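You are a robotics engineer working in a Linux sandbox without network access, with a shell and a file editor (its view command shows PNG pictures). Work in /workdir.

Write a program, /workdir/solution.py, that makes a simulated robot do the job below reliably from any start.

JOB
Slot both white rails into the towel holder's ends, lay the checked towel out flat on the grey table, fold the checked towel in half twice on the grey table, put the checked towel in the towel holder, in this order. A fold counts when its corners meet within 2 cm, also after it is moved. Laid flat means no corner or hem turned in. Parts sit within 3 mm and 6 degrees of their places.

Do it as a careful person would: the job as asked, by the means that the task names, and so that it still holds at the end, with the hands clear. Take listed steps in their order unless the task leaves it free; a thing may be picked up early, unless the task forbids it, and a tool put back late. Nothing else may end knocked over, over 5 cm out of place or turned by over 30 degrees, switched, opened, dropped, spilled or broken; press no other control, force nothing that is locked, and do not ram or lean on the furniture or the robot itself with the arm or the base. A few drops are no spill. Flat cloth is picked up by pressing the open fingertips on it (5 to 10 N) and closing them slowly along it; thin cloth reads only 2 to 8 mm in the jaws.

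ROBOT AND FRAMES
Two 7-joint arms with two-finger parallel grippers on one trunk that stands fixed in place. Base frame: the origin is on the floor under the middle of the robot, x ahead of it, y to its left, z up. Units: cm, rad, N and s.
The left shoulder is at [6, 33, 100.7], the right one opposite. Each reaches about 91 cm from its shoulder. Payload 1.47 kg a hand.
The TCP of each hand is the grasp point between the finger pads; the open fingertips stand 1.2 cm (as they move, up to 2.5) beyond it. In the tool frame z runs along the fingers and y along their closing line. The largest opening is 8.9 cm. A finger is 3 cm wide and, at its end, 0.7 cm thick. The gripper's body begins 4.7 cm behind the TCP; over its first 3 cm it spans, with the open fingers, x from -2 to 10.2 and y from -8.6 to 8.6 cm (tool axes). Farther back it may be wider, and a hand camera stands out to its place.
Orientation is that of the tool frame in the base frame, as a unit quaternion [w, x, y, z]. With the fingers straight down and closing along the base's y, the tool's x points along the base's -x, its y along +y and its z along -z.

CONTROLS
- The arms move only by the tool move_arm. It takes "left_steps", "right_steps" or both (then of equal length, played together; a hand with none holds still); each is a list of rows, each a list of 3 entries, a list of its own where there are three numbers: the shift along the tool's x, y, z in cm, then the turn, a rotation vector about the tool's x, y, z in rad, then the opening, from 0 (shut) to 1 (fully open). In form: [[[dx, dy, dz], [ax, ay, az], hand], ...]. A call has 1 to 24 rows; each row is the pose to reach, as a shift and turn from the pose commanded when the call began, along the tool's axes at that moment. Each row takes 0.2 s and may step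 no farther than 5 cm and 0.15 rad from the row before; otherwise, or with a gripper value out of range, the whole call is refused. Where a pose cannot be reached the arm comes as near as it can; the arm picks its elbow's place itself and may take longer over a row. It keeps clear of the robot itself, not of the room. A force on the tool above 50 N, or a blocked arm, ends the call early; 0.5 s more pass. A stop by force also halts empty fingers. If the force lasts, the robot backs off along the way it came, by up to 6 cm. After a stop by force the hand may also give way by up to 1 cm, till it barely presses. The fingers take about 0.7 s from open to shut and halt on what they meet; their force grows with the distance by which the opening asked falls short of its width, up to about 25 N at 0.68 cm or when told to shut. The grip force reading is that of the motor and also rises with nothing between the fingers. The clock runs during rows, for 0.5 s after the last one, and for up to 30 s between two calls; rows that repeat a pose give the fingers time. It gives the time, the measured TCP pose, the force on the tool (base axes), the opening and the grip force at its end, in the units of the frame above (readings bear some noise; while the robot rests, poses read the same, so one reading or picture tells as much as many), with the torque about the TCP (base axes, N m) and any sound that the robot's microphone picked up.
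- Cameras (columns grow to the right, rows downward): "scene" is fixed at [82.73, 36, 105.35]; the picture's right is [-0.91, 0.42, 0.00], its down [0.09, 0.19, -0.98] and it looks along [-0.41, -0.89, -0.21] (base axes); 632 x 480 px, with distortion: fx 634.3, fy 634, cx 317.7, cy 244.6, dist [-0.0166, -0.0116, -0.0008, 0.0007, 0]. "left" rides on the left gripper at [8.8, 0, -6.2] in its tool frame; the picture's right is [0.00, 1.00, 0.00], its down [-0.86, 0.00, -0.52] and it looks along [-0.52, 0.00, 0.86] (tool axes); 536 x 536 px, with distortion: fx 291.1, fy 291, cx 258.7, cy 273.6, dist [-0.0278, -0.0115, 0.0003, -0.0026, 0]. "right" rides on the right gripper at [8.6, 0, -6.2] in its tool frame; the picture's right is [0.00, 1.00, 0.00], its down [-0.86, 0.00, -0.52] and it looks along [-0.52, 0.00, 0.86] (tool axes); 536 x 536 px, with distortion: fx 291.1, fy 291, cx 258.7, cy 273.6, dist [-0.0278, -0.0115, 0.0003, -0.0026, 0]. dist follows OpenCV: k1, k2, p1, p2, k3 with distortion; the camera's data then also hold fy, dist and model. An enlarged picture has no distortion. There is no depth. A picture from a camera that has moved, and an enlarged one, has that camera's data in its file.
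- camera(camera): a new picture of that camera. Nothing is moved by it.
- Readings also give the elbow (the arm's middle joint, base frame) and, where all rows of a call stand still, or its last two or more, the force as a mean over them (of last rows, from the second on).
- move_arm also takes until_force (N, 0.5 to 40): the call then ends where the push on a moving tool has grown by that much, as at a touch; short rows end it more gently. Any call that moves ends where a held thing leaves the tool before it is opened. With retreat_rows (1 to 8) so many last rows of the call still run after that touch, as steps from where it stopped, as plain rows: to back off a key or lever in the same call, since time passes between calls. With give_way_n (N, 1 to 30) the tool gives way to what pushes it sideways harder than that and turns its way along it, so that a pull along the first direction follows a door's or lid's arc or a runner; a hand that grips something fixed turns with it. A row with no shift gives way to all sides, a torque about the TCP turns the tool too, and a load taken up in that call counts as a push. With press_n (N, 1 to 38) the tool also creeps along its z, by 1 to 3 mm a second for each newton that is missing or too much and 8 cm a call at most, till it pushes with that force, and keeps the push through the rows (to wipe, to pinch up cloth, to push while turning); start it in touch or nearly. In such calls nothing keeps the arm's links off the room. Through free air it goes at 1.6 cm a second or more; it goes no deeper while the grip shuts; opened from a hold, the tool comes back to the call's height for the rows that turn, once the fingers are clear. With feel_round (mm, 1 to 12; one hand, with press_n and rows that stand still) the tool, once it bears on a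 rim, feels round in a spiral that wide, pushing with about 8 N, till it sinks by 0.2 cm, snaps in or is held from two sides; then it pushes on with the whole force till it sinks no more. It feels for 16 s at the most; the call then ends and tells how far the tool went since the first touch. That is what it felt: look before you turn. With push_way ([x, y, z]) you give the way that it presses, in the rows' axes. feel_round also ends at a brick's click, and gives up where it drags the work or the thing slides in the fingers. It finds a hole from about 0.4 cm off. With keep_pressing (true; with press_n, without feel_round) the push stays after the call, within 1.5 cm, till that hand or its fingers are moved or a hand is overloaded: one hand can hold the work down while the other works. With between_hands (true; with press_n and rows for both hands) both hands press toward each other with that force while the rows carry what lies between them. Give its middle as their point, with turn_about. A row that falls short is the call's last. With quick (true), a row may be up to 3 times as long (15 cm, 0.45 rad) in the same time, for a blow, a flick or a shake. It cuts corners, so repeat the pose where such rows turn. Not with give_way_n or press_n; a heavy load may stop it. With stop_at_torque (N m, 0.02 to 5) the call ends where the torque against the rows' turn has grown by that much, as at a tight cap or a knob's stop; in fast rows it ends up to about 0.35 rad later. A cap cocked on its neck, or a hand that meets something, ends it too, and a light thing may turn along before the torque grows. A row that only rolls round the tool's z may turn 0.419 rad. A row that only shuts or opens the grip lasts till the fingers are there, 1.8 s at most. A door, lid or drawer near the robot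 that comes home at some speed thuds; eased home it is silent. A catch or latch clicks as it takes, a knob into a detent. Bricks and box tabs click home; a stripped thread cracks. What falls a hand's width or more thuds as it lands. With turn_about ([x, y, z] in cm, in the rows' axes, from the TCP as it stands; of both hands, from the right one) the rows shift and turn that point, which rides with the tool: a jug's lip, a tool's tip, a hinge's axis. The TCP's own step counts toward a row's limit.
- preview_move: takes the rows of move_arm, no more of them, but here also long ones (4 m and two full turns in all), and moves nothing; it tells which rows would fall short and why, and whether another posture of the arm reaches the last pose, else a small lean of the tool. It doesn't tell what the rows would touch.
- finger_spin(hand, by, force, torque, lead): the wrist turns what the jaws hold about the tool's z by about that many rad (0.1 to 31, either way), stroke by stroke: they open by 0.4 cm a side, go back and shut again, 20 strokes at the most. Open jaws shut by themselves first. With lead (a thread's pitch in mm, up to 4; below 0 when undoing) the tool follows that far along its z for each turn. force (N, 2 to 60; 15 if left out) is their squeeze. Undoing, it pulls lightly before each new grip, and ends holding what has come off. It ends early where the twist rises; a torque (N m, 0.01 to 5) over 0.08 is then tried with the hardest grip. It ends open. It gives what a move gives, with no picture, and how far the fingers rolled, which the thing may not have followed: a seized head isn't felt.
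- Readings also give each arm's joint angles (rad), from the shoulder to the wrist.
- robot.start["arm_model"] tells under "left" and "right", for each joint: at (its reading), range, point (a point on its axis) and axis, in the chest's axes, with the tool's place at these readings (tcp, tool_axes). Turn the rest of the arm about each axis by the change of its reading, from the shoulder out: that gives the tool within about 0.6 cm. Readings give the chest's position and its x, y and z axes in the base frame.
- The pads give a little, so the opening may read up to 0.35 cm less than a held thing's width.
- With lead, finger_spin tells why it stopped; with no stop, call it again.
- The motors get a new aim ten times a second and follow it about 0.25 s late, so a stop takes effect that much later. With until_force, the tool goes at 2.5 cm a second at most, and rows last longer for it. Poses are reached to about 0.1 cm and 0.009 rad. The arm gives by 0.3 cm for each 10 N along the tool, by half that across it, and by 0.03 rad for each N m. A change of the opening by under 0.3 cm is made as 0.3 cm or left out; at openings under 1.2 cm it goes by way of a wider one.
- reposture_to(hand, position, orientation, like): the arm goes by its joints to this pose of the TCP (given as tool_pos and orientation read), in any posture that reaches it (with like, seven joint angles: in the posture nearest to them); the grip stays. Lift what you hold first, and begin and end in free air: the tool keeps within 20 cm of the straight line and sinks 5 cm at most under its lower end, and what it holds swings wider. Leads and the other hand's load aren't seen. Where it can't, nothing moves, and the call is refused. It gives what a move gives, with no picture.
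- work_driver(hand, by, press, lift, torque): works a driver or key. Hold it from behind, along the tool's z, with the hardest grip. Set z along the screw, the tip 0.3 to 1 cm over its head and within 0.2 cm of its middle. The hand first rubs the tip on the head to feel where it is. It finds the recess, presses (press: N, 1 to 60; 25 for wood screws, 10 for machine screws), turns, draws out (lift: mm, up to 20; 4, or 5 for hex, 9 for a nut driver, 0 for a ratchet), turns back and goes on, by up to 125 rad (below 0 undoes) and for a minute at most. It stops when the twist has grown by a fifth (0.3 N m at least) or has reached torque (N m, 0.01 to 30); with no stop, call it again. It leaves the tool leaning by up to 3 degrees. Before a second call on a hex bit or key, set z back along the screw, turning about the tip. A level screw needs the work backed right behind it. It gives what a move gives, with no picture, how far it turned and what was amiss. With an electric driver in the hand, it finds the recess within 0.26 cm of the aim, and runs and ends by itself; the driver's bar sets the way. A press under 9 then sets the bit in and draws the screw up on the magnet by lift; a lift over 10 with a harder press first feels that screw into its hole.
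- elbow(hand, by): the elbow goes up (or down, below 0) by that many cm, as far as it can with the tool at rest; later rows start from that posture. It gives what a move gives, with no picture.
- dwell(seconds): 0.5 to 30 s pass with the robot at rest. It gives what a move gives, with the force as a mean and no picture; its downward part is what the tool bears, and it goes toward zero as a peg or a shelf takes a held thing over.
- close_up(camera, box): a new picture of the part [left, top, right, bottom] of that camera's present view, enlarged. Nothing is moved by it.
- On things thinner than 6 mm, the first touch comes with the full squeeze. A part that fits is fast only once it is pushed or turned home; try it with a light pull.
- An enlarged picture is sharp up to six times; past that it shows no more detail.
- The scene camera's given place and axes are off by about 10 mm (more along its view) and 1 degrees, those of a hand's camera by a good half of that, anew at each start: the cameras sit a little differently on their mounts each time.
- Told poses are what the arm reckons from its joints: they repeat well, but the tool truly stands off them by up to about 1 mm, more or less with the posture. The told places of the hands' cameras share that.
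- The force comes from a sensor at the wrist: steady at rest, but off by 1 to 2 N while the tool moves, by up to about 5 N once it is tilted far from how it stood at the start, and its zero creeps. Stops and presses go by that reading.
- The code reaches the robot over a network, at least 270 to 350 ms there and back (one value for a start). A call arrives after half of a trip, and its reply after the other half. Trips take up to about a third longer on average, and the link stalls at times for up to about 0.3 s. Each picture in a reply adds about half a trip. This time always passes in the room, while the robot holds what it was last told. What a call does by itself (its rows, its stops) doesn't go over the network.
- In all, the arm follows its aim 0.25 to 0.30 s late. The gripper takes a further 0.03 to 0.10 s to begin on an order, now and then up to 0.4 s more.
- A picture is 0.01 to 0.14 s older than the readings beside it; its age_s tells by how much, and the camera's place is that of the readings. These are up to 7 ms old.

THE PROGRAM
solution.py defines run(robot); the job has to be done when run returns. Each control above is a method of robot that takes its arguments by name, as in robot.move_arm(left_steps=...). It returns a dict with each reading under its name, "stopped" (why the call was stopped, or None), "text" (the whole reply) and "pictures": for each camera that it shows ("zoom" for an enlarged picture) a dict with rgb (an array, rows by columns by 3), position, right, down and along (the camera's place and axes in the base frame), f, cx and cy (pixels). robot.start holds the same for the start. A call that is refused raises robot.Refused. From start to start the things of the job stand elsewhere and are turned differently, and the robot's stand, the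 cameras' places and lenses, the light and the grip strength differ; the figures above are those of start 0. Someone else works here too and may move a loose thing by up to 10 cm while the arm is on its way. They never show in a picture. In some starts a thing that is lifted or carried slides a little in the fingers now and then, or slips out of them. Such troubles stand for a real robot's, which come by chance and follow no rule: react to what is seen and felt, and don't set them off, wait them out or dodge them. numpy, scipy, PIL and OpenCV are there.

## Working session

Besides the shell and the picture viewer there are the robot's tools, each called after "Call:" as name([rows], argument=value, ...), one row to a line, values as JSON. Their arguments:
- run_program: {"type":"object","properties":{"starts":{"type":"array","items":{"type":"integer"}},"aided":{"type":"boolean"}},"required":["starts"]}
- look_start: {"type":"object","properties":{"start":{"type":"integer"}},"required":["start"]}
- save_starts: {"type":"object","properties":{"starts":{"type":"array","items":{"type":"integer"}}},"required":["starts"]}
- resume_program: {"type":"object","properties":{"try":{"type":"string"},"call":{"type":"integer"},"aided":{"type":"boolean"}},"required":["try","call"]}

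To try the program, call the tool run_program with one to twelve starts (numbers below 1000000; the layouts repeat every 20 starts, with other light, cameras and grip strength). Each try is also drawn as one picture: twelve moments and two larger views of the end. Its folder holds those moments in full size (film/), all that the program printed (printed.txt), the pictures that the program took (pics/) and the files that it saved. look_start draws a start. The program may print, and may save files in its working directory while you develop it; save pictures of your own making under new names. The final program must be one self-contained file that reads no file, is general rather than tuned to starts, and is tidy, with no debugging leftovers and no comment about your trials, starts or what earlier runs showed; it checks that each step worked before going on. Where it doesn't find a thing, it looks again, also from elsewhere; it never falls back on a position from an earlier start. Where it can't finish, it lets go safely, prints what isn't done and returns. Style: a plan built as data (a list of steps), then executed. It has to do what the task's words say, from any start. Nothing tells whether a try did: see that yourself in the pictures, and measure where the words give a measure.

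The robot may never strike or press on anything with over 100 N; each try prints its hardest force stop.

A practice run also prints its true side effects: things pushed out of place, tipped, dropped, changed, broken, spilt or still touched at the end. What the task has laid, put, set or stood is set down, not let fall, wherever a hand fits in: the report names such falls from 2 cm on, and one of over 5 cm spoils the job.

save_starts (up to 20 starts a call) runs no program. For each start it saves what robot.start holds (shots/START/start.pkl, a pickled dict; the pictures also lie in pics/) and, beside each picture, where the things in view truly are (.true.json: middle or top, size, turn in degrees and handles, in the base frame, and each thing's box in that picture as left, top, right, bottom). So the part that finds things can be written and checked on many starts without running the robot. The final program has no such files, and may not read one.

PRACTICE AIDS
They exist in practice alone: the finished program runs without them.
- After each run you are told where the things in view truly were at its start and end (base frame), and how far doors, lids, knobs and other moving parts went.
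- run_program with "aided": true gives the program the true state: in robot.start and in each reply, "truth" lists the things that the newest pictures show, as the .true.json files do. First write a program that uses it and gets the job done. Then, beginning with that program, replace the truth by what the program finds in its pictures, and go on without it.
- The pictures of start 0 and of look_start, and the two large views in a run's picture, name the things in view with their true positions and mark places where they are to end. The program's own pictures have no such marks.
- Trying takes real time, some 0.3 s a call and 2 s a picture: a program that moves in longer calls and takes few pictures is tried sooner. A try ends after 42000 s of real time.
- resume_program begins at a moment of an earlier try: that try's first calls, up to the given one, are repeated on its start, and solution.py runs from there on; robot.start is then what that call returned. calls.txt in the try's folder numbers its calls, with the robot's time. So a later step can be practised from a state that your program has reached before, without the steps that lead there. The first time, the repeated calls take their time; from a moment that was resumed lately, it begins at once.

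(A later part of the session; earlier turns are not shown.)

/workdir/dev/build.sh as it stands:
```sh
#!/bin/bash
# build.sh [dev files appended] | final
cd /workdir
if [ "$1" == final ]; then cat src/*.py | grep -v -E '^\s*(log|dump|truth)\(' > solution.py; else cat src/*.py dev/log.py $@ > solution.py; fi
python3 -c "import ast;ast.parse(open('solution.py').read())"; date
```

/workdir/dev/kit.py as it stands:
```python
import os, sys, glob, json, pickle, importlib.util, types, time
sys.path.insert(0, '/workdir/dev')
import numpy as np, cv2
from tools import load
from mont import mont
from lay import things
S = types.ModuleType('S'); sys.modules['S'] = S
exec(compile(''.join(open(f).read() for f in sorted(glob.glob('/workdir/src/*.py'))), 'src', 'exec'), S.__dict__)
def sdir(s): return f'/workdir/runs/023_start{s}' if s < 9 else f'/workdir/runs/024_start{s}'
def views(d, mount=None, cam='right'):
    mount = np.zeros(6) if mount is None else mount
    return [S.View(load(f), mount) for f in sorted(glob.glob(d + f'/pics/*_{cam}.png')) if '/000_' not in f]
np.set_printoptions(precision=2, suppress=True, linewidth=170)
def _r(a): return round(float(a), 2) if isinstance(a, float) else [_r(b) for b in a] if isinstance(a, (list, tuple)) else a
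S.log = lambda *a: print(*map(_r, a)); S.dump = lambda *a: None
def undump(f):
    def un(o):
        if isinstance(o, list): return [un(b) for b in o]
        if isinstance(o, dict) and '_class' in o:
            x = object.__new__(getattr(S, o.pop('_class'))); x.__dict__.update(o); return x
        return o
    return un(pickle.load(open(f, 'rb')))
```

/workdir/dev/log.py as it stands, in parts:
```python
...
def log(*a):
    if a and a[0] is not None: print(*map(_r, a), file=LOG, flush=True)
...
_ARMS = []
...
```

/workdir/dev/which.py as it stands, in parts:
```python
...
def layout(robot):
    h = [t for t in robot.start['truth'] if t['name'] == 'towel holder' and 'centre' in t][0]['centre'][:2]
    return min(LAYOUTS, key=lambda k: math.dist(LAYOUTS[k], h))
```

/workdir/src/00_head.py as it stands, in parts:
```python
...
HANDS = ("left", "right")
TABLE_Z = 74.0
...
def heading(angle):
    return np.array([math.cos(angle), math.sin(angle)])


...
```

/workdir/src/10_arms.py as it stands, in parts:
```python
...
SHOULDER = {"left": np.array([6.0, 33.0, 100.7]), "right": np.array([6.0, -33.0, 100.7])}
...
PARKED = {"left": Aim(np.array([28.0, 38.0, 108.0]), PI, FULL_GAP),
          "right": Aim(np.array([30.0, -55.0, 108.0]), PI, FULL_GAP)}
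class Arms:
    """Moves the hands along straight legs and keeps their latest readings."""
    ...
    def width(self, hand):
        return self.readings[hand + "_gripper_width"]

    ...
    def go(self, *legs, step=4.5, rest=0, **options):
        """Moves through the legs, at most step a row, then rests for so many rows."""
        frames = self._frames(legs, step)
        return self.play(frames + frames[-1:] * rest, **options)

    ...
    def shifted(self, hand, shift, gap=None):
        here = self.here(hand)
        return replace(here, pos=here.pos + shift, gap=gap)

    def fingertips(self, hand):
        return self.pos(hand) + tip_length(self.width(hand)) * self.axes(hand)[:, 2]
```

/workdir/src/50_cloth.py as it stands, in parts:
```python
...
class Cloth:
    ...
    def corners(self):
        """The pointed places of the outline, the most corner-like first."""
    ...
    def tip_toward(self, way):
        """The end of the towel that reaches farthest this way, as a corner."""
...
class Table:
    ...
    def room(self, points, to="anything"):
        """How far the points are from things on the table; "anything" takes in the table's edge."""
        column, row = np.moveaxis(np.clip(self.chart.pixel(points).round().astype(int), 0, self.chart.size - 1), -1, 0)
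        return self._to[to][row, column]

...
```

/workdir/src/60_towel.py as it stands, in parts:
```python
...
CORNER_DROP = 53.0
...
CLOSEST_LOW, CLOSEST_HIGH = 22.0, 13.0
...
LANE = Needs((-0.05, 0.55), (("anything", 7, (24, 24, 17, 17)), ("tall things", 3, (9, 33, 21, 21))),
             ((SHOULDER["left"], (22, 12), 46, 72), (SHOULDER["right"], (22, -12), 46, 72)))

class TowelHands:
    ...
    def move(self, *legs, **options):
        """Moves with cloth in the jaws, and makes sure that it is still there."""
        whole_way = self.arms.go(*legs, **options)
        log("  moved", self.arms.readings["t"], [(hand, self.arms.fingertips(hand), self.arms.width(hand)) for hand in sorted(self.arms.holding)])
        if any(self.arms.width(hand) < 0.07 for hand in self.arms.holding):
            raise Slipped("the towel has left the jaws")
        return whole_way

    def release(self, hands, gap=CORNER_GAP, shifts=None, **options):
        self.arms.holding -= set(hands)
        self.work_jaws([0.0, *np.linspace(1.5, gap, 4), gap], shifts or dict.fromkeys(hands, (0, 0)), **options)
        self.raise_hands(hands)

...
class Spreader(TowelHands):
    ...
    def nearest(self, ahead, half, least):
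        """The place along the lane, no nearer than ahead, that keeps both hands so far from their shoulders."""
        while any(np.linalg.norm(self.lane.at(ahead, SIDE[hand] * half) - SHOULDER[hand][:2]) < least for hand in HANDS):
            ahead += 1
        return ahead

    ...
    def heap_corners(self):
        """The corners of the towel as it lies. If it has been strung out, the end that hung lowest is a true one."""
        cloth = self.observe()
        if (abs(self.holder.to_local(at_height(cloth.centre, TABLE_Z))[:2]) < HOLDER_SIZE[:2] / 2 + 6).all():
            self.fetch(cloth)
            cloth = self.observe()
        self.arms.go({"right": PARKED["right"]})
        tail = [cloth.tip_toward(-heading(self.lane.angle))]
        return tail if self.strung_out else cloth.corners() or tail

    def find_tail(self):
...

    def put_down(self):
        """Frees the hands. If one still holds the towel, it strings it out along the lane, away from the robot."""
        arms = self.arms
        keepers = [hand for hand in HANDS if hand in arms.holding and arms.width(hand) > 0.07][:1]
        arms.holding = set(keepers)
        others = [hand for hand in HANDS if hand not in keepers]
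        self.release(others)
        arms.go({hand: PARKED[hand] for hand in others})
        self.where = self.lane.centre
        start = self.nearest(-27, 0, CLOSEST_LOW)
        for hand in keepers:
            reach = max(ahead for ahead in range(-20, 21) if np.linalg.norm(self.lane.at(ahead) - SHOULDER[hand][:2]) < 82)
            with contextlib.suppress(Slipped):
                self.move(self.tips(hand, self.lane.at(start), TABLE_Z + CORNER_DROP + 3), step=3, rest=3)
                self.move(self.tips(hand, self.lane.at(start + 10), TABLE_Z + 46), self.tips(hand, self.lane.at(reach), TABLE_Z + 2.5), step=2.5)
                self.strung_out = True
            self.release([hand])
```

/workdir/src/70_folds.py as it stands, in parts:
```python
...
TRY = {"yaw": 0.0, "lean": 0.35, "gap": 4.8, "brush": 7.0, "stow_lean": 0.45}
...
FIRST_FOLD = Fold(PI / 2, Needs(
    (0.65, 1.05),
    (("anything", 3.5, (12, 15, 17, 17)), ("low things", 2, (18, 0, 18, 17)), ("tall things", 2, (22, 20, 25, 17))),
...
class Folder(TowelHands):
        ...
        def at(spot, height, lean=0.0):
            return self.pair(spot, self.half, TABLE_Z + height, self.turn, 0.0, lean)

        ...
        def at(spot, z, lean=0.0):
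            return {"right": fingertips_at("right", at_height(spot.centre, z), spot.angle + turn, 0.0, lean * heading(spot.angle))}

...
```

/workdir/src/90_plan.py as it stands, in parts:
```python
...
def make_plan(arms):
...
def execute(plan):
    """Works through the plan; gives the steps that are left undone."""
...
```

```bash
cd /workdir; python3 - <<'E'
p='/workdir/src/70_folds.py'; s=open(p).read()
s=s.replace("(0.65, 1.05),","(0.45, 1.1),")
open(p,'w').write(s)
p='/workdir/src/60_towel.py'; s=open(p).read()
s=s.replace('(22, 12), 46, 72), (SHOULDER["right"], (22, -12), 46, 72)))','(22, 12), 46, 77), (SHOULDER["right"], (22, -12), 46, 77)))')
s=s.replace('''        tail = [cloth.tip_toward(-heading(self.lane.angle))]
        return tail if self.strung_out else cloth.corners() or tail
''','''        corners, tail = cloth.corners(), cloth.tip_toward(-heading(self.lane.angle))
        return corners + [replace(tail, flaw=min(tail.flaw, 1.0) if self.strung_out else 9.0)]
''')
a=s.index("    def put_down(self):")
s=s[:a]+'''    def string_out(self, hand):
        """Lays the towel that hangs from this hand along the lane, so that its lowest end lies open."""
        start = self.nearest(-27, 0, CLOSEST_LOW)
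        end = max(ahead for ahead in range(-20, 21) if np.linalg.norm(self.lane.at(ahead) - SHOULDER[hand][:2]) < 82)
        self.move(self.tips(hand, self.lane.at(start), TABLE_Z + CORNER_DROP + 3), step=3, rest=3)
        self.move(*[self.tips(hand, self.lane.at(ahead), TABLE_Z + height)
                    for ahead, height in ((start + 2, CORNER_DROP), (start + 17, CORNER_DROP - 7), (end, 2.5))], step=2.5)
        self.strung_out = True

    def put_down(self):
        """Frees the hands. If one still holds the towel, it first sets it down in the lane."""
        arms = self.arms
        keepers = [hand for hand in HANDS if hand in arms.holding and arms.width(hand) > 0.07][:1]
        arms.holding = set(keepers)
        others = [hand for hand in HANDS if hand not in keepers]
        self.release(others)
        arms.go({hand: PARKED[hand] for hand in others})
        self.where = self.lane.centre
        for hand in keepers:
            tips = arms.fingertips(hand)
            with contextlib.suppress(Slipped):
                if tips[2] < TABLE_Z + 15 and self.table.room(tips) > 0:
                    self.move({hand: arms.shifted(hand, np.array([0, 0, TABLE_Z + 2.5 - tips[2]]))}, step=2.5)
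                else:
                    self.string_out(hand)
            self.release([hand])


'''
open(p,'w').write(s)
E
cat dev/which.py; cat > dev/h8.py <<'E'
_begin = begin
def begin(step):
    if _ARMS[0].readings['t'] > 600 and ('hang' in step.name or 'rail' in step.name): raise SystemError('time')
    _begin(step)
def run(robot):
    k = layout(robot)
    TRY.update(yaw={2: 0.03, 4: -0.03, 15: 0.03, 18: -0.03}.get(k, 0.0), gap=(4.8, 4.4)[k in (3, 8, 7, 12, 4, 15)], brush=(7.0, 3.5)[k in (6, 8, 1, 12, 2, 4)])
    log('VARIANT', k, TRY)
    arms = Arms(robot)
    plan = make_plan(arms)
    plan = [replace(s, tries=1) if 'fold' in s.name or 'new middle' in s.name or 'in the holder' in s.name else s for s in plan]
    try: print([s.name for s in execute(plan)])
    except SystemError: print('time cap')
E
bash dev/build.sh dev/which.py dev/h8.py; python3 dev/undef.py; cd dev; python3 t22.py | sed 's/array//g; s/[][()]//g; s/,//g' | tr -s ' ' | paste - - - - | cut -c1-190
```

```text
LAYOUTS = {0: [51.0, -52.3], 1: [42.1, -55.4], 2: [44.4, -49.7], 3: [49.5, -47.7], 4: [43.1, -46.6], 5: [48.4, -42.4], 6: [47.6, -45.7], 7: [59.2, -48.1], 8: [55.4, -29.6], 9: [41.6, -49.0], 10: [56.8, -55.3], 11: [55.1, -57.5], 12: [48.4, -33.4], 13: [47.0, -60.3], 14: [48.7, -38.6], 15: [56.2, -51.6], 16: [44.7, -53.3], 17: [52.0, -41.1], 18: [50.9, -49.9], 19: [47.1, -39.7]}
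def layout(robot):
    h = [t for t in robot.start['truth'] if t['name'] == 'towel holder' and 'centre' in t][0]['centre'][:2]
    return min(LAYOUTS, key=lambda k: math.dist(LAYOUTS[k], h))
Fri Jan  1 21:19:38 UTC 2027
undefined set()
unused {'restore'}
unknown attrs set()
layout 0	spot 60. -11.24 4.0 3.15 6.5 3.0 81. 78.	spot 50. -12.24 24.0 0.19 3.5 4.0 2.0 67. 39. 34. 27. 60. 69.	spot 50. -10.24 0.0 0.37 11.0 10.0 2.0 68. 60. 49. 38. 43.
layout 1	spot 51. -17.48 0.0 0.22 6.5 3.0 77. 67.	spot 48. -16.48 24.0 0.64 4.0 2.5 2.92 68. 35. 29. 27. 60. 66.	spot 50. -16.48 4.0 3.93 11.0 10.0 2.0 70. 60. 53. 37. 45.
layout 2	spot 55. -11.63 -12.0 11.77 4.03 2.92 82. 68.	spot 49. -7.63 56.0 1.01 4.5 2.0 2.06 58. 41. 27. 30. 44. 74.	spot 50. -10.63 -4.0 0.33 5.52 6.5 2.0 69. 59. 49. 38. 43.
layout 3	spot 51. -10.84 4.0 28.42 1.58 2.0 73. 69.	spot 49. -9.84 12.0 1.98 3.0 2.0 2.55 67. 39. 40. 27. 63. 66.	spot 50. -9.84 -4.0 0.59 4.5 7.43 2.0 69. 60. 49. 38. 43.
layout 5	spot 58. -10.42 -8.0 17.31 3.5 2.5 83. 73.	spot 48. -6.42 8.0 3.68 4.5 2.06 2.69 64. 41. 44. 28. 63. 65.	spot 49. -5.42 -12.0 0.0 9.0 12.09 4.03 68. 57. 46. 38. 41.
layout 6	spot 58. -8.87 -16.0 24.46 3.35 2.24 85. 70.	spot 45. -5.87 4.0 8.32 2.92 1.8 3.0 62. 39. 45. 26. 61. 61.	spot 51. -8.87 -8.0 2.36 4.0 4.92 2.0 70. 60. 49. 39. 44.
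layout 7	spot 61. -9.07 -4.0 34.71 1.8 2.0 84. 77.	spot 54. -6.07 20.0 0.83 3.5 3.35 3.54 68. 45. 43. 31. 63. 74.	spot 52. -1.07 -8.0 0.0 7.5 15.69 6.32 68. 63. 46. 43. 44.
layout 8	spot 63. 4.28 -16.0 48.53 1.12 2.0 85. 77.	spot 52. 11.28 12.0 13.53 3.35 2.24 4.12 59. 56. 60. 37. 62. 76.	spot 54. 8.28 -8.0 0.07 5.0 6.0 7.16 66. 68. 44. 51. 47.
layout 9	spot 53. -9.09 -8.0 3.29 5.1 3.0 78. 68.	spot 54. -6.09 12.0 2.62 3.35 2.06 2.06 69. 46. 46. 33. 67. 72.	spot 50. -8.09 -4.0 0.09 7.65 8.56 2.5 68. 60. 48. 39. 43.
layout 10	spot 54. -17.4 0.0 3.27 6.0 2.5 80. 70.	spot 50. -13.4 32.0 0.0 7.07 2.24 4.3 67. 38. 30. 28. 57. 70.	spot 49. -6.4 -12.0 0.0 10.69 12.73 2.24 68. 57. 47. 38. 41.
layout 11	spot 59. -21.58 4.0 11.83 5.5 3.0 85. 76.	spot 51. -12.58 32.0 0.0 3.5 8.0 2.24 67. 40. 31. 29. 58. 71.	spot 48. -5.58 -4.0 0.07 4.92 16.49 6.0 65. 59. 45. 38. 40.
layout 12	spot 60. 3.65 -8.0 6.89 4.92 3.04 80. 77.	spot 50. 1.65 20.0 1.55 4.0 2.0 6.04 60. 47. 47. 29. 58. 72.	spot 54. 3.65 -4.0 0.0 7.76 11.05 6.04 67. 67. 45. 48. 46.
layout 13	spot 57. -25.34 -8.0 52.2 1.8 2.0 89. 71.	spot 45. -22.34 0.0 16.71 2.5 1.5 2.5 74. 31. 33. 27. 71. 58.	spot 52. -24.34 8.0 24.22 3.5 2.5 1.5 75. 62. 61. 40. 51.
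layout 14	spot 57. 3.2 -8.0 1.75 6.67 3.5 77. 74.	spot 48. 5.2 24.0 1.59 3.5 2.06 2.24 56. 47. 48. 27. 54. 73.	spot 52. -0.8 -8.0 0.0 5.0 5.85 10.59 67. 63. 46. 44. 44.
layout 17	spot 58. -6.95 0.0 4.49 5.0 2.69 79. 75.	spot 53. -3.95 20.0 0.77 3.61 2.5 3.64 66. 46. 44. 30. 62. 73.	spot 50. -8.95 -4.0 0.11 5.5 7.5 2.5 68. 60. 48. 38. 43.
layout 19	spot 56. -0.7 -8.0 6.64 4.61 2.5 78. 72.	spot 51. 2.3 12.0 5.58 3.81 2.0 3.81 62. 48. 52. 32. 62. 71.	spot 51. -0.7 -8.0 0.0 6.52 7.5 2.06 66. 62. 45. 43. 43.
```

```bash
cd /workdir; sed -i 's/(22, 12), 46, 77), (SHOULDER\["right"\], (22, -12), 46, 77)))/(22, 12), 46, 74), (SHOULDER["right"], (22, -12), 46, 74)))/' src/60_towel.py; sed -i 's/(0.45, 1.1),/(0.5, 1.1),/' src/70_folds.py; bash dev/build.sh dev/which.py dev/h8.py; cd dev; python3 t22.py | sed 's/array//g; s/[][()]//g; s/,//g' | tr -s ' ' | paste - - - - | cut -c1-120
```

```text
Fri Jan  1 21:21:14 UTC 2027
layout 0	spot 58. -11.24 0.0 9.46 5.5 3.0 81. 75.	spot 51. -13.24 28.0 0.21 4.0 2.5 2.0 68. 39. 32. 29. 60. 71.	spot 50.
layout 1	spot 50. -17.48 0.0 1.58 6.5 2.69 76. 66.	spot 48. -16.48 24.0 0.66 4.0 2.5 2.92 68. 35. 29. 27. 60. 66.	spot 5
layout 2	spot 55. -11.63 -12.0 18.33 4.03 2.92 82. 68.	spot 49. -7.63 56.0 0.96 4.5 2.0 2.06 58. 41. 27. 30. 44. 74.	spo
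layout 3	spot 51. -10.84 4.0 28.42 1.58 2.0 73. 69.	spot 49. -9.84 12.0 2.77 3.0 2.0 2.55 67. 39. 40. 27. 63. 66.	spot 5
layout 5	spot 58. -10.42 -8.0 24.82 3.5 2.5 83. 73.	spot 48. -6.42 8.0 5.21 4.5 2.06 2.69 64. 41. 44. 28. 63. 65.	spot 4
layout 6	spot 48. -8.87 -4.0 33.54 0.71 2.5 72. 64.	spot 45. -5.87 4.0 10.32 2.92 1.8 3.0 62. 39. 45. 26. 61. 61.	spot 5
layout 7	spot 58. -11.07 0.0 41.96 0.5 3.0 81. 75.	spot 54. -7.07 20.0 1.08 3.35 2.5 3.81 68. 45. 42. 31. 64. 73.	spot 5
layout 8	spot 63. 4.28 -16.0 59.63 1.12 2.0 85. 77.	spot 52. 11.28 12.0 16.21 3.35 2.24 4.12 59. 56. 60. 37. 62. 76.	spo
layout 9	spot 52. -8.09 -4.0 4.7 5.02 2.5 75. 68.	spot 54. -6.09 12.0 3.77 3.35 2.06 2.06 69. 46. 46. 33. 67. 72.	spot 5
layout 10	spot 53. -17.4 0.0 7.06 5.5 2.5 79. 69.	spot 51. -12.4 36.0 0.0 8.0 3.64 4.03 66. 40. 30. 29. 56. 72.	spot 49.
layout 11	spot 58. -21.58 4.0 21.44 4.5 3.0 84. 75.	spot 51. -12.58 32.0 0.01 3.5 8.0 2.24 67. 40. 31. 29. 58. 71.	spot 
layout 12	spot 56. 1.65 0.0 10.64 3.5 3.0 75. 75.	spot 50. 3.65 24.0 2.38 3.5 2.55 4.47 59. 48. 47. 28. 56. 74.	spot 54.
layout 13	spot 44. -25.34 -4.0 57.85 -0.5 1.5 77. 59.	spot 45. -22.34 0.0 17.56 2.5 1.5 2.5 74. 31. 33. 27. 71. 58.	spot
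layout 14	spot 56. 3.2 -8.0 2.8 6.5 3.64 76. 73.	spot 48. 5.2 24.0 2.45 3.5 2.06 2.24 56. 47. 48. 27. 54. 73.	spot 52. -
layout 17	spot 55. -7.95 0.0 7.46 4.5 2.5 77. 72.	spot 53. -3.95 20.0 1.25 3.61 2.5 3.64 66. 46. 44. 30. 62. 73.	spot 50
layout 19	spot 56. -0.7 -8.0 8.7 4.61 2.5 78. 72.	spot 51. 2.3 12.0 7.46 3.81 2.0 3.81 62. 48. 52. 32. 62. 71.	spot 51. 
```

```bash
cd /workdir && ls && wc -l src/* solution.py && cat dev/h8.py && cat dev/which.py
```

```text
dev
pics
runs
shots
solution.py
src
start0
tmp
    76 src/00_head.py
   212 src/10_arms.py
   141 src/20_view.py
   287 src/30_holder.py
   285 src/40_rails.py
   215 src/50_cloth.py
   337 src/60_towel.py
   180 src/70_folds.py
    85 src/90_plan.py
  1872 solution.py
  3690 total
_begin = begin
def begin(step):
    if _ARMS[0].readings['t'] > 600 and ('hang' in step.name or 'rail' in step.name): raise SystemError('time')
    _begin(step)
def run(robot):
    k = layout(robot)
    TRY.update(yaw={2: 0.03, 4: -0.03, 15: 0.03, 18: -0.03}.get(k, 0.0), gap=(4.8, 4.4)[k in (3, 8, 7, 12, 4, 15)], brush=(7.0, 3.5)[k in (6, 8, 1, 12, 2, 4)])
    log('VARIANT', k, TRY)
    arms = Arms(robot)
    plan = make_plan(arms)
    plan = [replace(s, tries=1) if 'fold' in s.name or 'new middle' in s.name or 'in the holder' in s.name else s for s in plan]
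    try: print([s.name for s in execute(plan)])
    except SystemError: print('time cap')
LAYOUTS = {0: [51.0, -52.3], 1: [42.1, -55.4], 2: [44.4, -49.7], 3: [49.5, -47.7], 4: [43.1, -46.6], 5: [48.4, -42.4], 6: [47.6, -45.7], 7: [59.2, -48.1], 8: [55.4, -29.6], 9: [41.6, -49.0], 10: [56.8, -55.3], 11: [55.1, -57.5], 12: [48.4, -33.4], 13: [47.0, -60.3], 14: [48.7, -38.6], 15: [56.2, -51.6], 16: [44.7, -53.3], 17: [52.0, -41.1], 18: [50.9, -49.9], 19: [47.1, -39.7]}
def layout(robot):
    h = [t for t in robot.start['truth'] if t['name'] == 'towel holder' and 'centre' in t][0]['centre'][:2]
    return min(LAYOUTS, key=lambda k: math.dist(LAYOUTS[k], h))
```

```bash
cd /workdir && cat src/70_folds.py src/90_plan.py
```

```text
# ---------------------------------------------------------------- folding and stowing the towel

CREASE_GAP, CREASE_INSET = 4.8, 1.8
RIDGE_LIFT = 4.0
SCOOP_DEPTH, SCOOP_OUTSIDE, SCOOP_TILT = 4.4, 1.5, 0.06
BRUSH = 7.0
TRY = {"yaw": 0.0, "lean": 0.35, "gap": 4.8, "brush": 7.0, "stow_lean": 0.45}


@dataclass
class Fold:
    """How a fold is made: the hands pinch the crease at both ends, lift it and lay it down toward the robot.

    turn is the hands' yaw against the way ahead; landing tells what the place needs where the towel is laid.
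    """
    turn: float
    landing: Needs


FIRST_FOLD = Fold(PI / 2, Needs(
    (0.5, 1.1),
    (("anything", 3.5, (12, 15, 17, 17)), ("low things", 2, (18, 0, 18, 17)), ("tall things", 2, (22, 20, 25, 17))),
    ((SHOULDER["left"], (10, 0), 40, 67), (SHOULDER["right"], (-10, 0), 34, 67), (SHOULDER["right"], (-19, 15), 28, 99),
     (np.zeros(2), (-19, 15), 28, 99), (SHOULDER["left"], (19, 15), 40, 72), (SHOULDER["right"], (19, -15), 40, 72))))
SECOND_FOLD = Fold(3 * PI / 2, Needs(
    (-0.35, 0.1),
    (("anything", 5, (9, 12, 14, 12)), ("low things", 2, (16, 0, 13, 13)), ("tall things", 2, (19, 9, 13, 21))),
    ((SHOULDER["left"], (15, 10), 40, 68), (SHOULDER["right"], (15, -10), 40, 68), (SHOULDER["left"], (-8, 10), 44, 99),
     (SHOULDER["right"], (-8, -10), 38, 99), (np.zeros(2), (-8, 0), 38, 99))))


class Folder(TowelHands):
    """Folds the flat towel twice and carries it to the holder."""

    def __init__(self, arms, spreader, work):
        super().__init__(arms)
        self.spreader, self.work = spreader, work
        self.landing = self.crease = self.half = self.flap = self.turn = None

    def find_crease(self, fold, skew=0.0):
        """Finds the line that halves the towel's long sides; gives where the hands are to pinch it, along those sides."""
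        corners = self.spreader.cloth.quadrangle()[0]
        ends, sides = (corners[[0, 2]] + corners[[1, 3]]) / 2, corners[[0, 3]] - corners[[1, 2]]
        self.crease = Spot(ends.mean(0), nearest_turn(angle_of(ends[1] - ends[0]) - PI / 2, 0))
        self.half = np.linalg.norm(ends[1] - ends[0]) / 2 - CREASE_INSET
        self.flap = np.linalg.norm(sides, axis=1).mean() / 2
        self.turn = fold.turn + nearest_turn(angle_of(sides.sum(0)) - self.crease.angle, 0) + skew
        log("crease", self.crease.centre, math.degrees(self.crease.angle), "skew", 1000 * (self.turn - fold.turn - skew), 1000 * skew)
        self.arms.go(self.pair(self.crease, self.half + 4, HOVER_Z + 12, self.turn, CREASE_GAP))
        return {hand: (self.crease.at(0, SIDE[hand] * self.half), self.crease.angle + self.turn) for hand in HANDS}

    def pinch_single(self):
        self.pinch(self.find_crease(FIRST_FOLD, TRY["yaw"]), CREASE_GAP)
        truth('scene')

    def pinch_double(self):
        """Raises a ridge in both layers from the edge where they are joined, and then pinches it at the hems."""
        places = self.find_crease(SECOND_FOLD)
        self.pinch({"right": places["right"]}, CREASE_GAP)
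        span = 2 * self.half - 3
        lifted = self.crease.at(0, span - math.sqrt(span**2 - RIDGE_LIFT**2) - self.half)
        self.move({"right": fingertips_at("right", at_height(lifted, TABLE_Z + 0.3 + RIDGE_LIFT), places["right"][1], 0.0)}, step=1.4)
        self.pinch({"left": places["left"]}, TRY["gap"])
        truth('scene')

    def fold_path(self, landing):
        """The legs that carry the hanging towel to a landing, and those that brush it down there."""
        crease, drop, lean = self.crease, self.flap - 1.2, TRY["lean"]

        def at(spot, height, lean=0.0):
            return self.pair(spot, self.half, TABLE_Z + height, self.turn, 0.0, lean)

        end = landing.moved(-drop / 2)
        start = end.moved(drop + BRUSH + 1)
        way = [Spot(crease.centre + share * (start.centre - crease.centre), crease.angle + share * (start.angle - crease.angle))
               for share in np.linspace(0, 1, 5)]
        return ([at(spot, drop + 4) for spot in way],
                [at(end.moved(drop + BRUSH), drop + 1.2), at(end.moved(drop - 4), drop - 3.5, lean / 3),
                 at(end.moved(3), 3, lean), at(end, 1, lean)])

    def fold(self, fold):
        """Lifts the pinched crease and lays the towel down at the best place that the arms can follow it to."""
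        landings = list(self.spreader.table.spots(*fold.landing))
        self.landing = next((spot for spot in landings if self.arms.can_go(*sum(self.fold_path(spot), []))), landings[0])
        log("landing", self.landing.centre, math.degrees(self.landing.angle))
        carry, brush = self.fold_path(self.landing)
        self.move(carry[0], step=2.5)
        truth('scene')
        self.move(*carry[1:], step=2, rest=3)
        truth('scene')
        self.move(*brush, step=2)
        self.withdraw(HANDS)
        self.spreader.where = self.landing.centre

    def withdraw(self, hands, gap=1.6):
        """Opens the jaws a little and draws the fingers back off the cloth."""
        arms = self.arms
        arms.holding.clear()
        arms.go({hand: arms.shifted(hand, 0, gap) for hand in hands})
        with contextlib.suppress(OutOfReach):
            arms.go({hand: arms.shifted(hand, -6 * arms.axes(hand)[:, 2]) for hand in hands}, step=1)
            arms.go({hand: fingertips_at(hand, at_height(arms.fingertips(hand), HOVER_Z + 8), arms.here(hand).yaw, gap) for hand in hands})

    def check(self, length, width, z):
        cloth = self.spreader.observe(36, z)
        corners, stray = cloth.quadrangle()
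        sides = np.linalg.norm(corners - np.roll(corners, -1, 0), axis=1)
        box = cloth.chart.box_round(cloth.mask)
        log("folded", sides, stray, box[2:], corners.ravel())
        truth()
        if stray > 3 or box[2] > length + 3 or box[3] > width + 3:
            raise Trouble("the towel's corners do not meet")

    def closed_edge(self):
        """The middle of the folded towel's short edge where all layers are joined, facing inward, and the towel's length."""
        corners = self.spreader.cloth.quadrangle()[0]
        ends = sorted((corners[[1, 3]] + corners[[2, 0]]) / 2, key=lambda end: self.landing.locate(end)[1])
        return Spot(ends[0], angle_of(ends[1] - ends[0])), np.linalg.norm(ends[1] - ends[0])

    def stow_path(self, turn, angle):
        """The legs that lift the folded towel, carry it over the holder and brush it down in there, pointing this way."""
        edge, length = self.closed_edge()
        drop, brush, lean = length - SCOOP_DEPTH, TRY["brush"], TRY["stow_lean"]
        end = Spot(self.work.holder.centre[:2], angle).moved(SCOOP_DEPTH - length / 2)

        def at(spot, z, lean=0.0):
            return {"right": fingertips_at("right", at_height(spot.centre, z), spot.angle + turn, 0.0, lean * heading(spot.angle))}

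        return ([at(edge.moved(SCOOP_DEPTH + 4), TABLE_Z + 9), at(edge.moved(length - 2), RIM_Z + drop + 5)],
                [at(end.moved(drop + brush), RIM_Z + drop + 5)],
                [at(end.moved(drop + brush), FLOOR_Z + drop + 0.5 * brush + 0.5), at(end.moved(drop - 4), FLOOR_Z + drop - 2, lean / 3),
                 at(end.moved(3), FLOOR_Z + 3.8, lean), at(end, FLOOR_Z + 1.8, lean)])

    def choose_stow(self):
        """The hand's yaw against the towel's length, and the way the towel is to point in the holder."""
        edge, holder, ways = self.closed_edge()[0], self.work.holder, []
        for turn, angle in itertools.product((PI / 2, -PI / 2), (holder.angle, holder.angle + PI)):
            aims = [leg["right"] for part in self.stow_path(turn, angle) for leg in part]
            twist = max(abs(nearest_turn(aim.yaw - easy_yaw("right", aim.pos), 0, 2 * PI)) for aim in aims)
            spans = [np.linalg.norm((aim.pos - WRIST_BACK * orientation(aim.yaw, aim.lean)[:, 2] - SHOULDER["right"])[:2]) for aim in aims[2:]]
            tight = 1 - self.spreader.table.room(Spot(edge.centre, edge.angle + turn).border(10.5, 4, 9, 9), "tall things").min()
            ways.append((twist**2 + 20 * max(twist - 2.3, 0) + excess(np.array(spans), 32, 62).max()**2 / 30 + 3 * max(tight, 0), turn, angle))
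        log("stow ways", ways)
        return min(ways)[1:]

    def scoop(self, turn):
        """Gathers all layers at the closed edge into the right hand: one finger pins them, the other comes from outside."""
        arms, gap, edge = self.arms, SCOOP_DEPTH + SCOOP_OUTSIDE, self.closed_edge()[0]
        inward, point = heading(edge.angle), edge.at(SCOOP_DEPTH - gap / 2)
        for z, step in ((HOVER_Z, 4.5), (TABLE_Z + 0.7, 1.2)):
            arms.go({"right": fingertips_at("right", at_height(point, z), edge.angle + turn, gap, SCOOP_TILT * inward)}, step=step, rest=1)
        arms.play([{"right": (arms.pos("right"), arms.axes("right"), gap)}] * 4, press_n=PRESS)
        pos, axes = arms.pos("right"), arms.axes("right")
        arms.play([{"right": (pos + at_height(inward * (gap - max(now, 0.8)) / 2, tip_length(now) - tip_length(gap)), axes, now)}
                   for now in [*np.linspace(gap, 1.4, 11)[1:], 0.0]], press_n=PRESS)
        log("scoop", arms.fingertips("right"), arms.width("right"))
        truth('scene')
        if arms.width("right") < 0.44:
            self.release(["right"], gap, {"right": -gap / 2 * inward})
            raise Missed("the jaws did not catch all layers of the folded towel")
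        arms.holding.add("right")

    def take_packet(self):
        self.way = self.choose_stow()
        self.scoop(self.way[0])

    def stow(self):
        lift, carry, brush = self.stow_path(*self.way)
        self.move(*lift, step=2)
        truth('scene')
        self.move(*carry, step=2.5, rest=3)
        truth('scene')
        dump("carry", (self.spreader.eye.snap(), self.work.holder))
        self.move(*brush, step=2)
        truth('scene')
        log("stow force", self.arms.force("right"))
        self.withdraw(["right"], 2.5)
        self.spreader.where = self.work.holder.centre[:2]


# ---------------------------------------------------------------- the plan

@dataclass
class Step:
    """act raises Trouble unless it has worked. The hands are then freed, and it or an earlier step is done again."""
    name: str
    act: Callable
    free_hands: Callable
    back_to: str = None
    tries: int = 4


def park(arms):
    """Opens both hands, lifts them and takes them away from the work."""
    arms.holding.clear()
    for hand in HANDS:
        arms.go({hand: arms.shifted(hand, 0, FULL_GAP)},
                {hand: arms.shifted(hand, np.array([0, 0, max(0.0, PARKED[hand].pos[2] - arms.pos(hand)[2])]))})
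    arms.go(PARKED)


def make_plan(arms):
    eye = Eye(arms)
    work, spreader = HolderWork(arms, eye), Spreader(arms, eye)
    folder = Folder(arms, spreader, work)
    clear, put_down = partial(park, arms), spreader.put_down
    log(keep(arms, eye, work, spreader, folder))
    rails, hang, flat = "find the rails", "hang the towel by a corner", "lay the towel flat"
    check_half, check_quarter = "see that the first fold meets", "see that the second fold meets"
    half, quarter = (TOWEL_WIDTH, TOWEL_LENGTH / 2), (TOWEL_LENGTH / 2, TOWEL_WIDTH / 2)
    return [
        Step("take the hands aside", partial(arms.go, PARKED), clear),
        Step("calibrate the camera", work.calibrate, clear),
        Step(rails, work.inspect, clear),
        Step("slot the first rail", partial(work.fill, 1), clear, rails, 6),
        Step("slot the second rail", partial(work.fill, 2), clear, rails, 6),
        Step("find room on the table", lambda: spreader.survey(work.holder), clear),
        Step(hang, spreader.hang_by_corner, put_down, hang, 8),
        Step("stretch its diagonal", spreader.stretch_diagonal, put_down, hang, 6),
        Step("lay it down by a hem", spreader.lay_roughly, put_down, hang, 6),
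        Step(flat, spreader.lay_flat, put_down, hang, 6),
        Step("pinch its middle", folder.pinch_single, clear, flat),
        Step("fold it in half", partial(folder.fold, FIRST_FOLD), put_down, hang),
        Step(check_half, partial(folder.check, *half, TABLE_Z + 0.4), clear, hang),
        Step("pinch its new middle", folder.pinch_double, put_down, hang),
        Step("fold it in half again", partial(folder.fold, SECOND_FOLD), put_down, hang),
        Step("look at the holder again", work.confirm, clear, rails),
        Step(check_quarter, partial(folder.check, *quarter, TABLE_Z + 0.8), clear, hang),
        Step("take up the folded towel", folder.take_packet, clear, check_quarter),
        Step("lay it in the holder", folder.stow, put_down, hang),
        Step("see that it lies folded in the holder", partial(folder.check, *quarter, FLOOR_Z + 0.8), clear, hang),
        Step("take the hands clear", clear, clear),
    ]


def execute(plan):
    """Works through the plan; gives the steps that are left undone."""
    names, failures, index = [step.name for step in plan], collections.Counter(), 0
    while index < len(plan):
        step = plan[index]
        try:
            log(begin(step))
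            step.act()
            index += 1
        except Trouble as trouble:
            print(f"Could not {step.name}: {trouble}.")
            log("TROUBLE", repr(trouble))
            with contextlib.suppress(Trouble):
                step.free_hands()
            failures[step.name] += 1
            if failures[step.name] == step.tries:
                break
            index = names.index(step.back_to or step.name)
    return plan[index:]


def run(robot):
    arms = Arms(robot)
    undone = execute(make_plan(arms))
    if undone:
        with contextlib.suppress(Trouble):
            park(arms)
        print("Not done: " + "; ".join(step.name for step in undone) + ".")
    else:
        print("The rails are slotted, and the folded towel is in the holder.")
```

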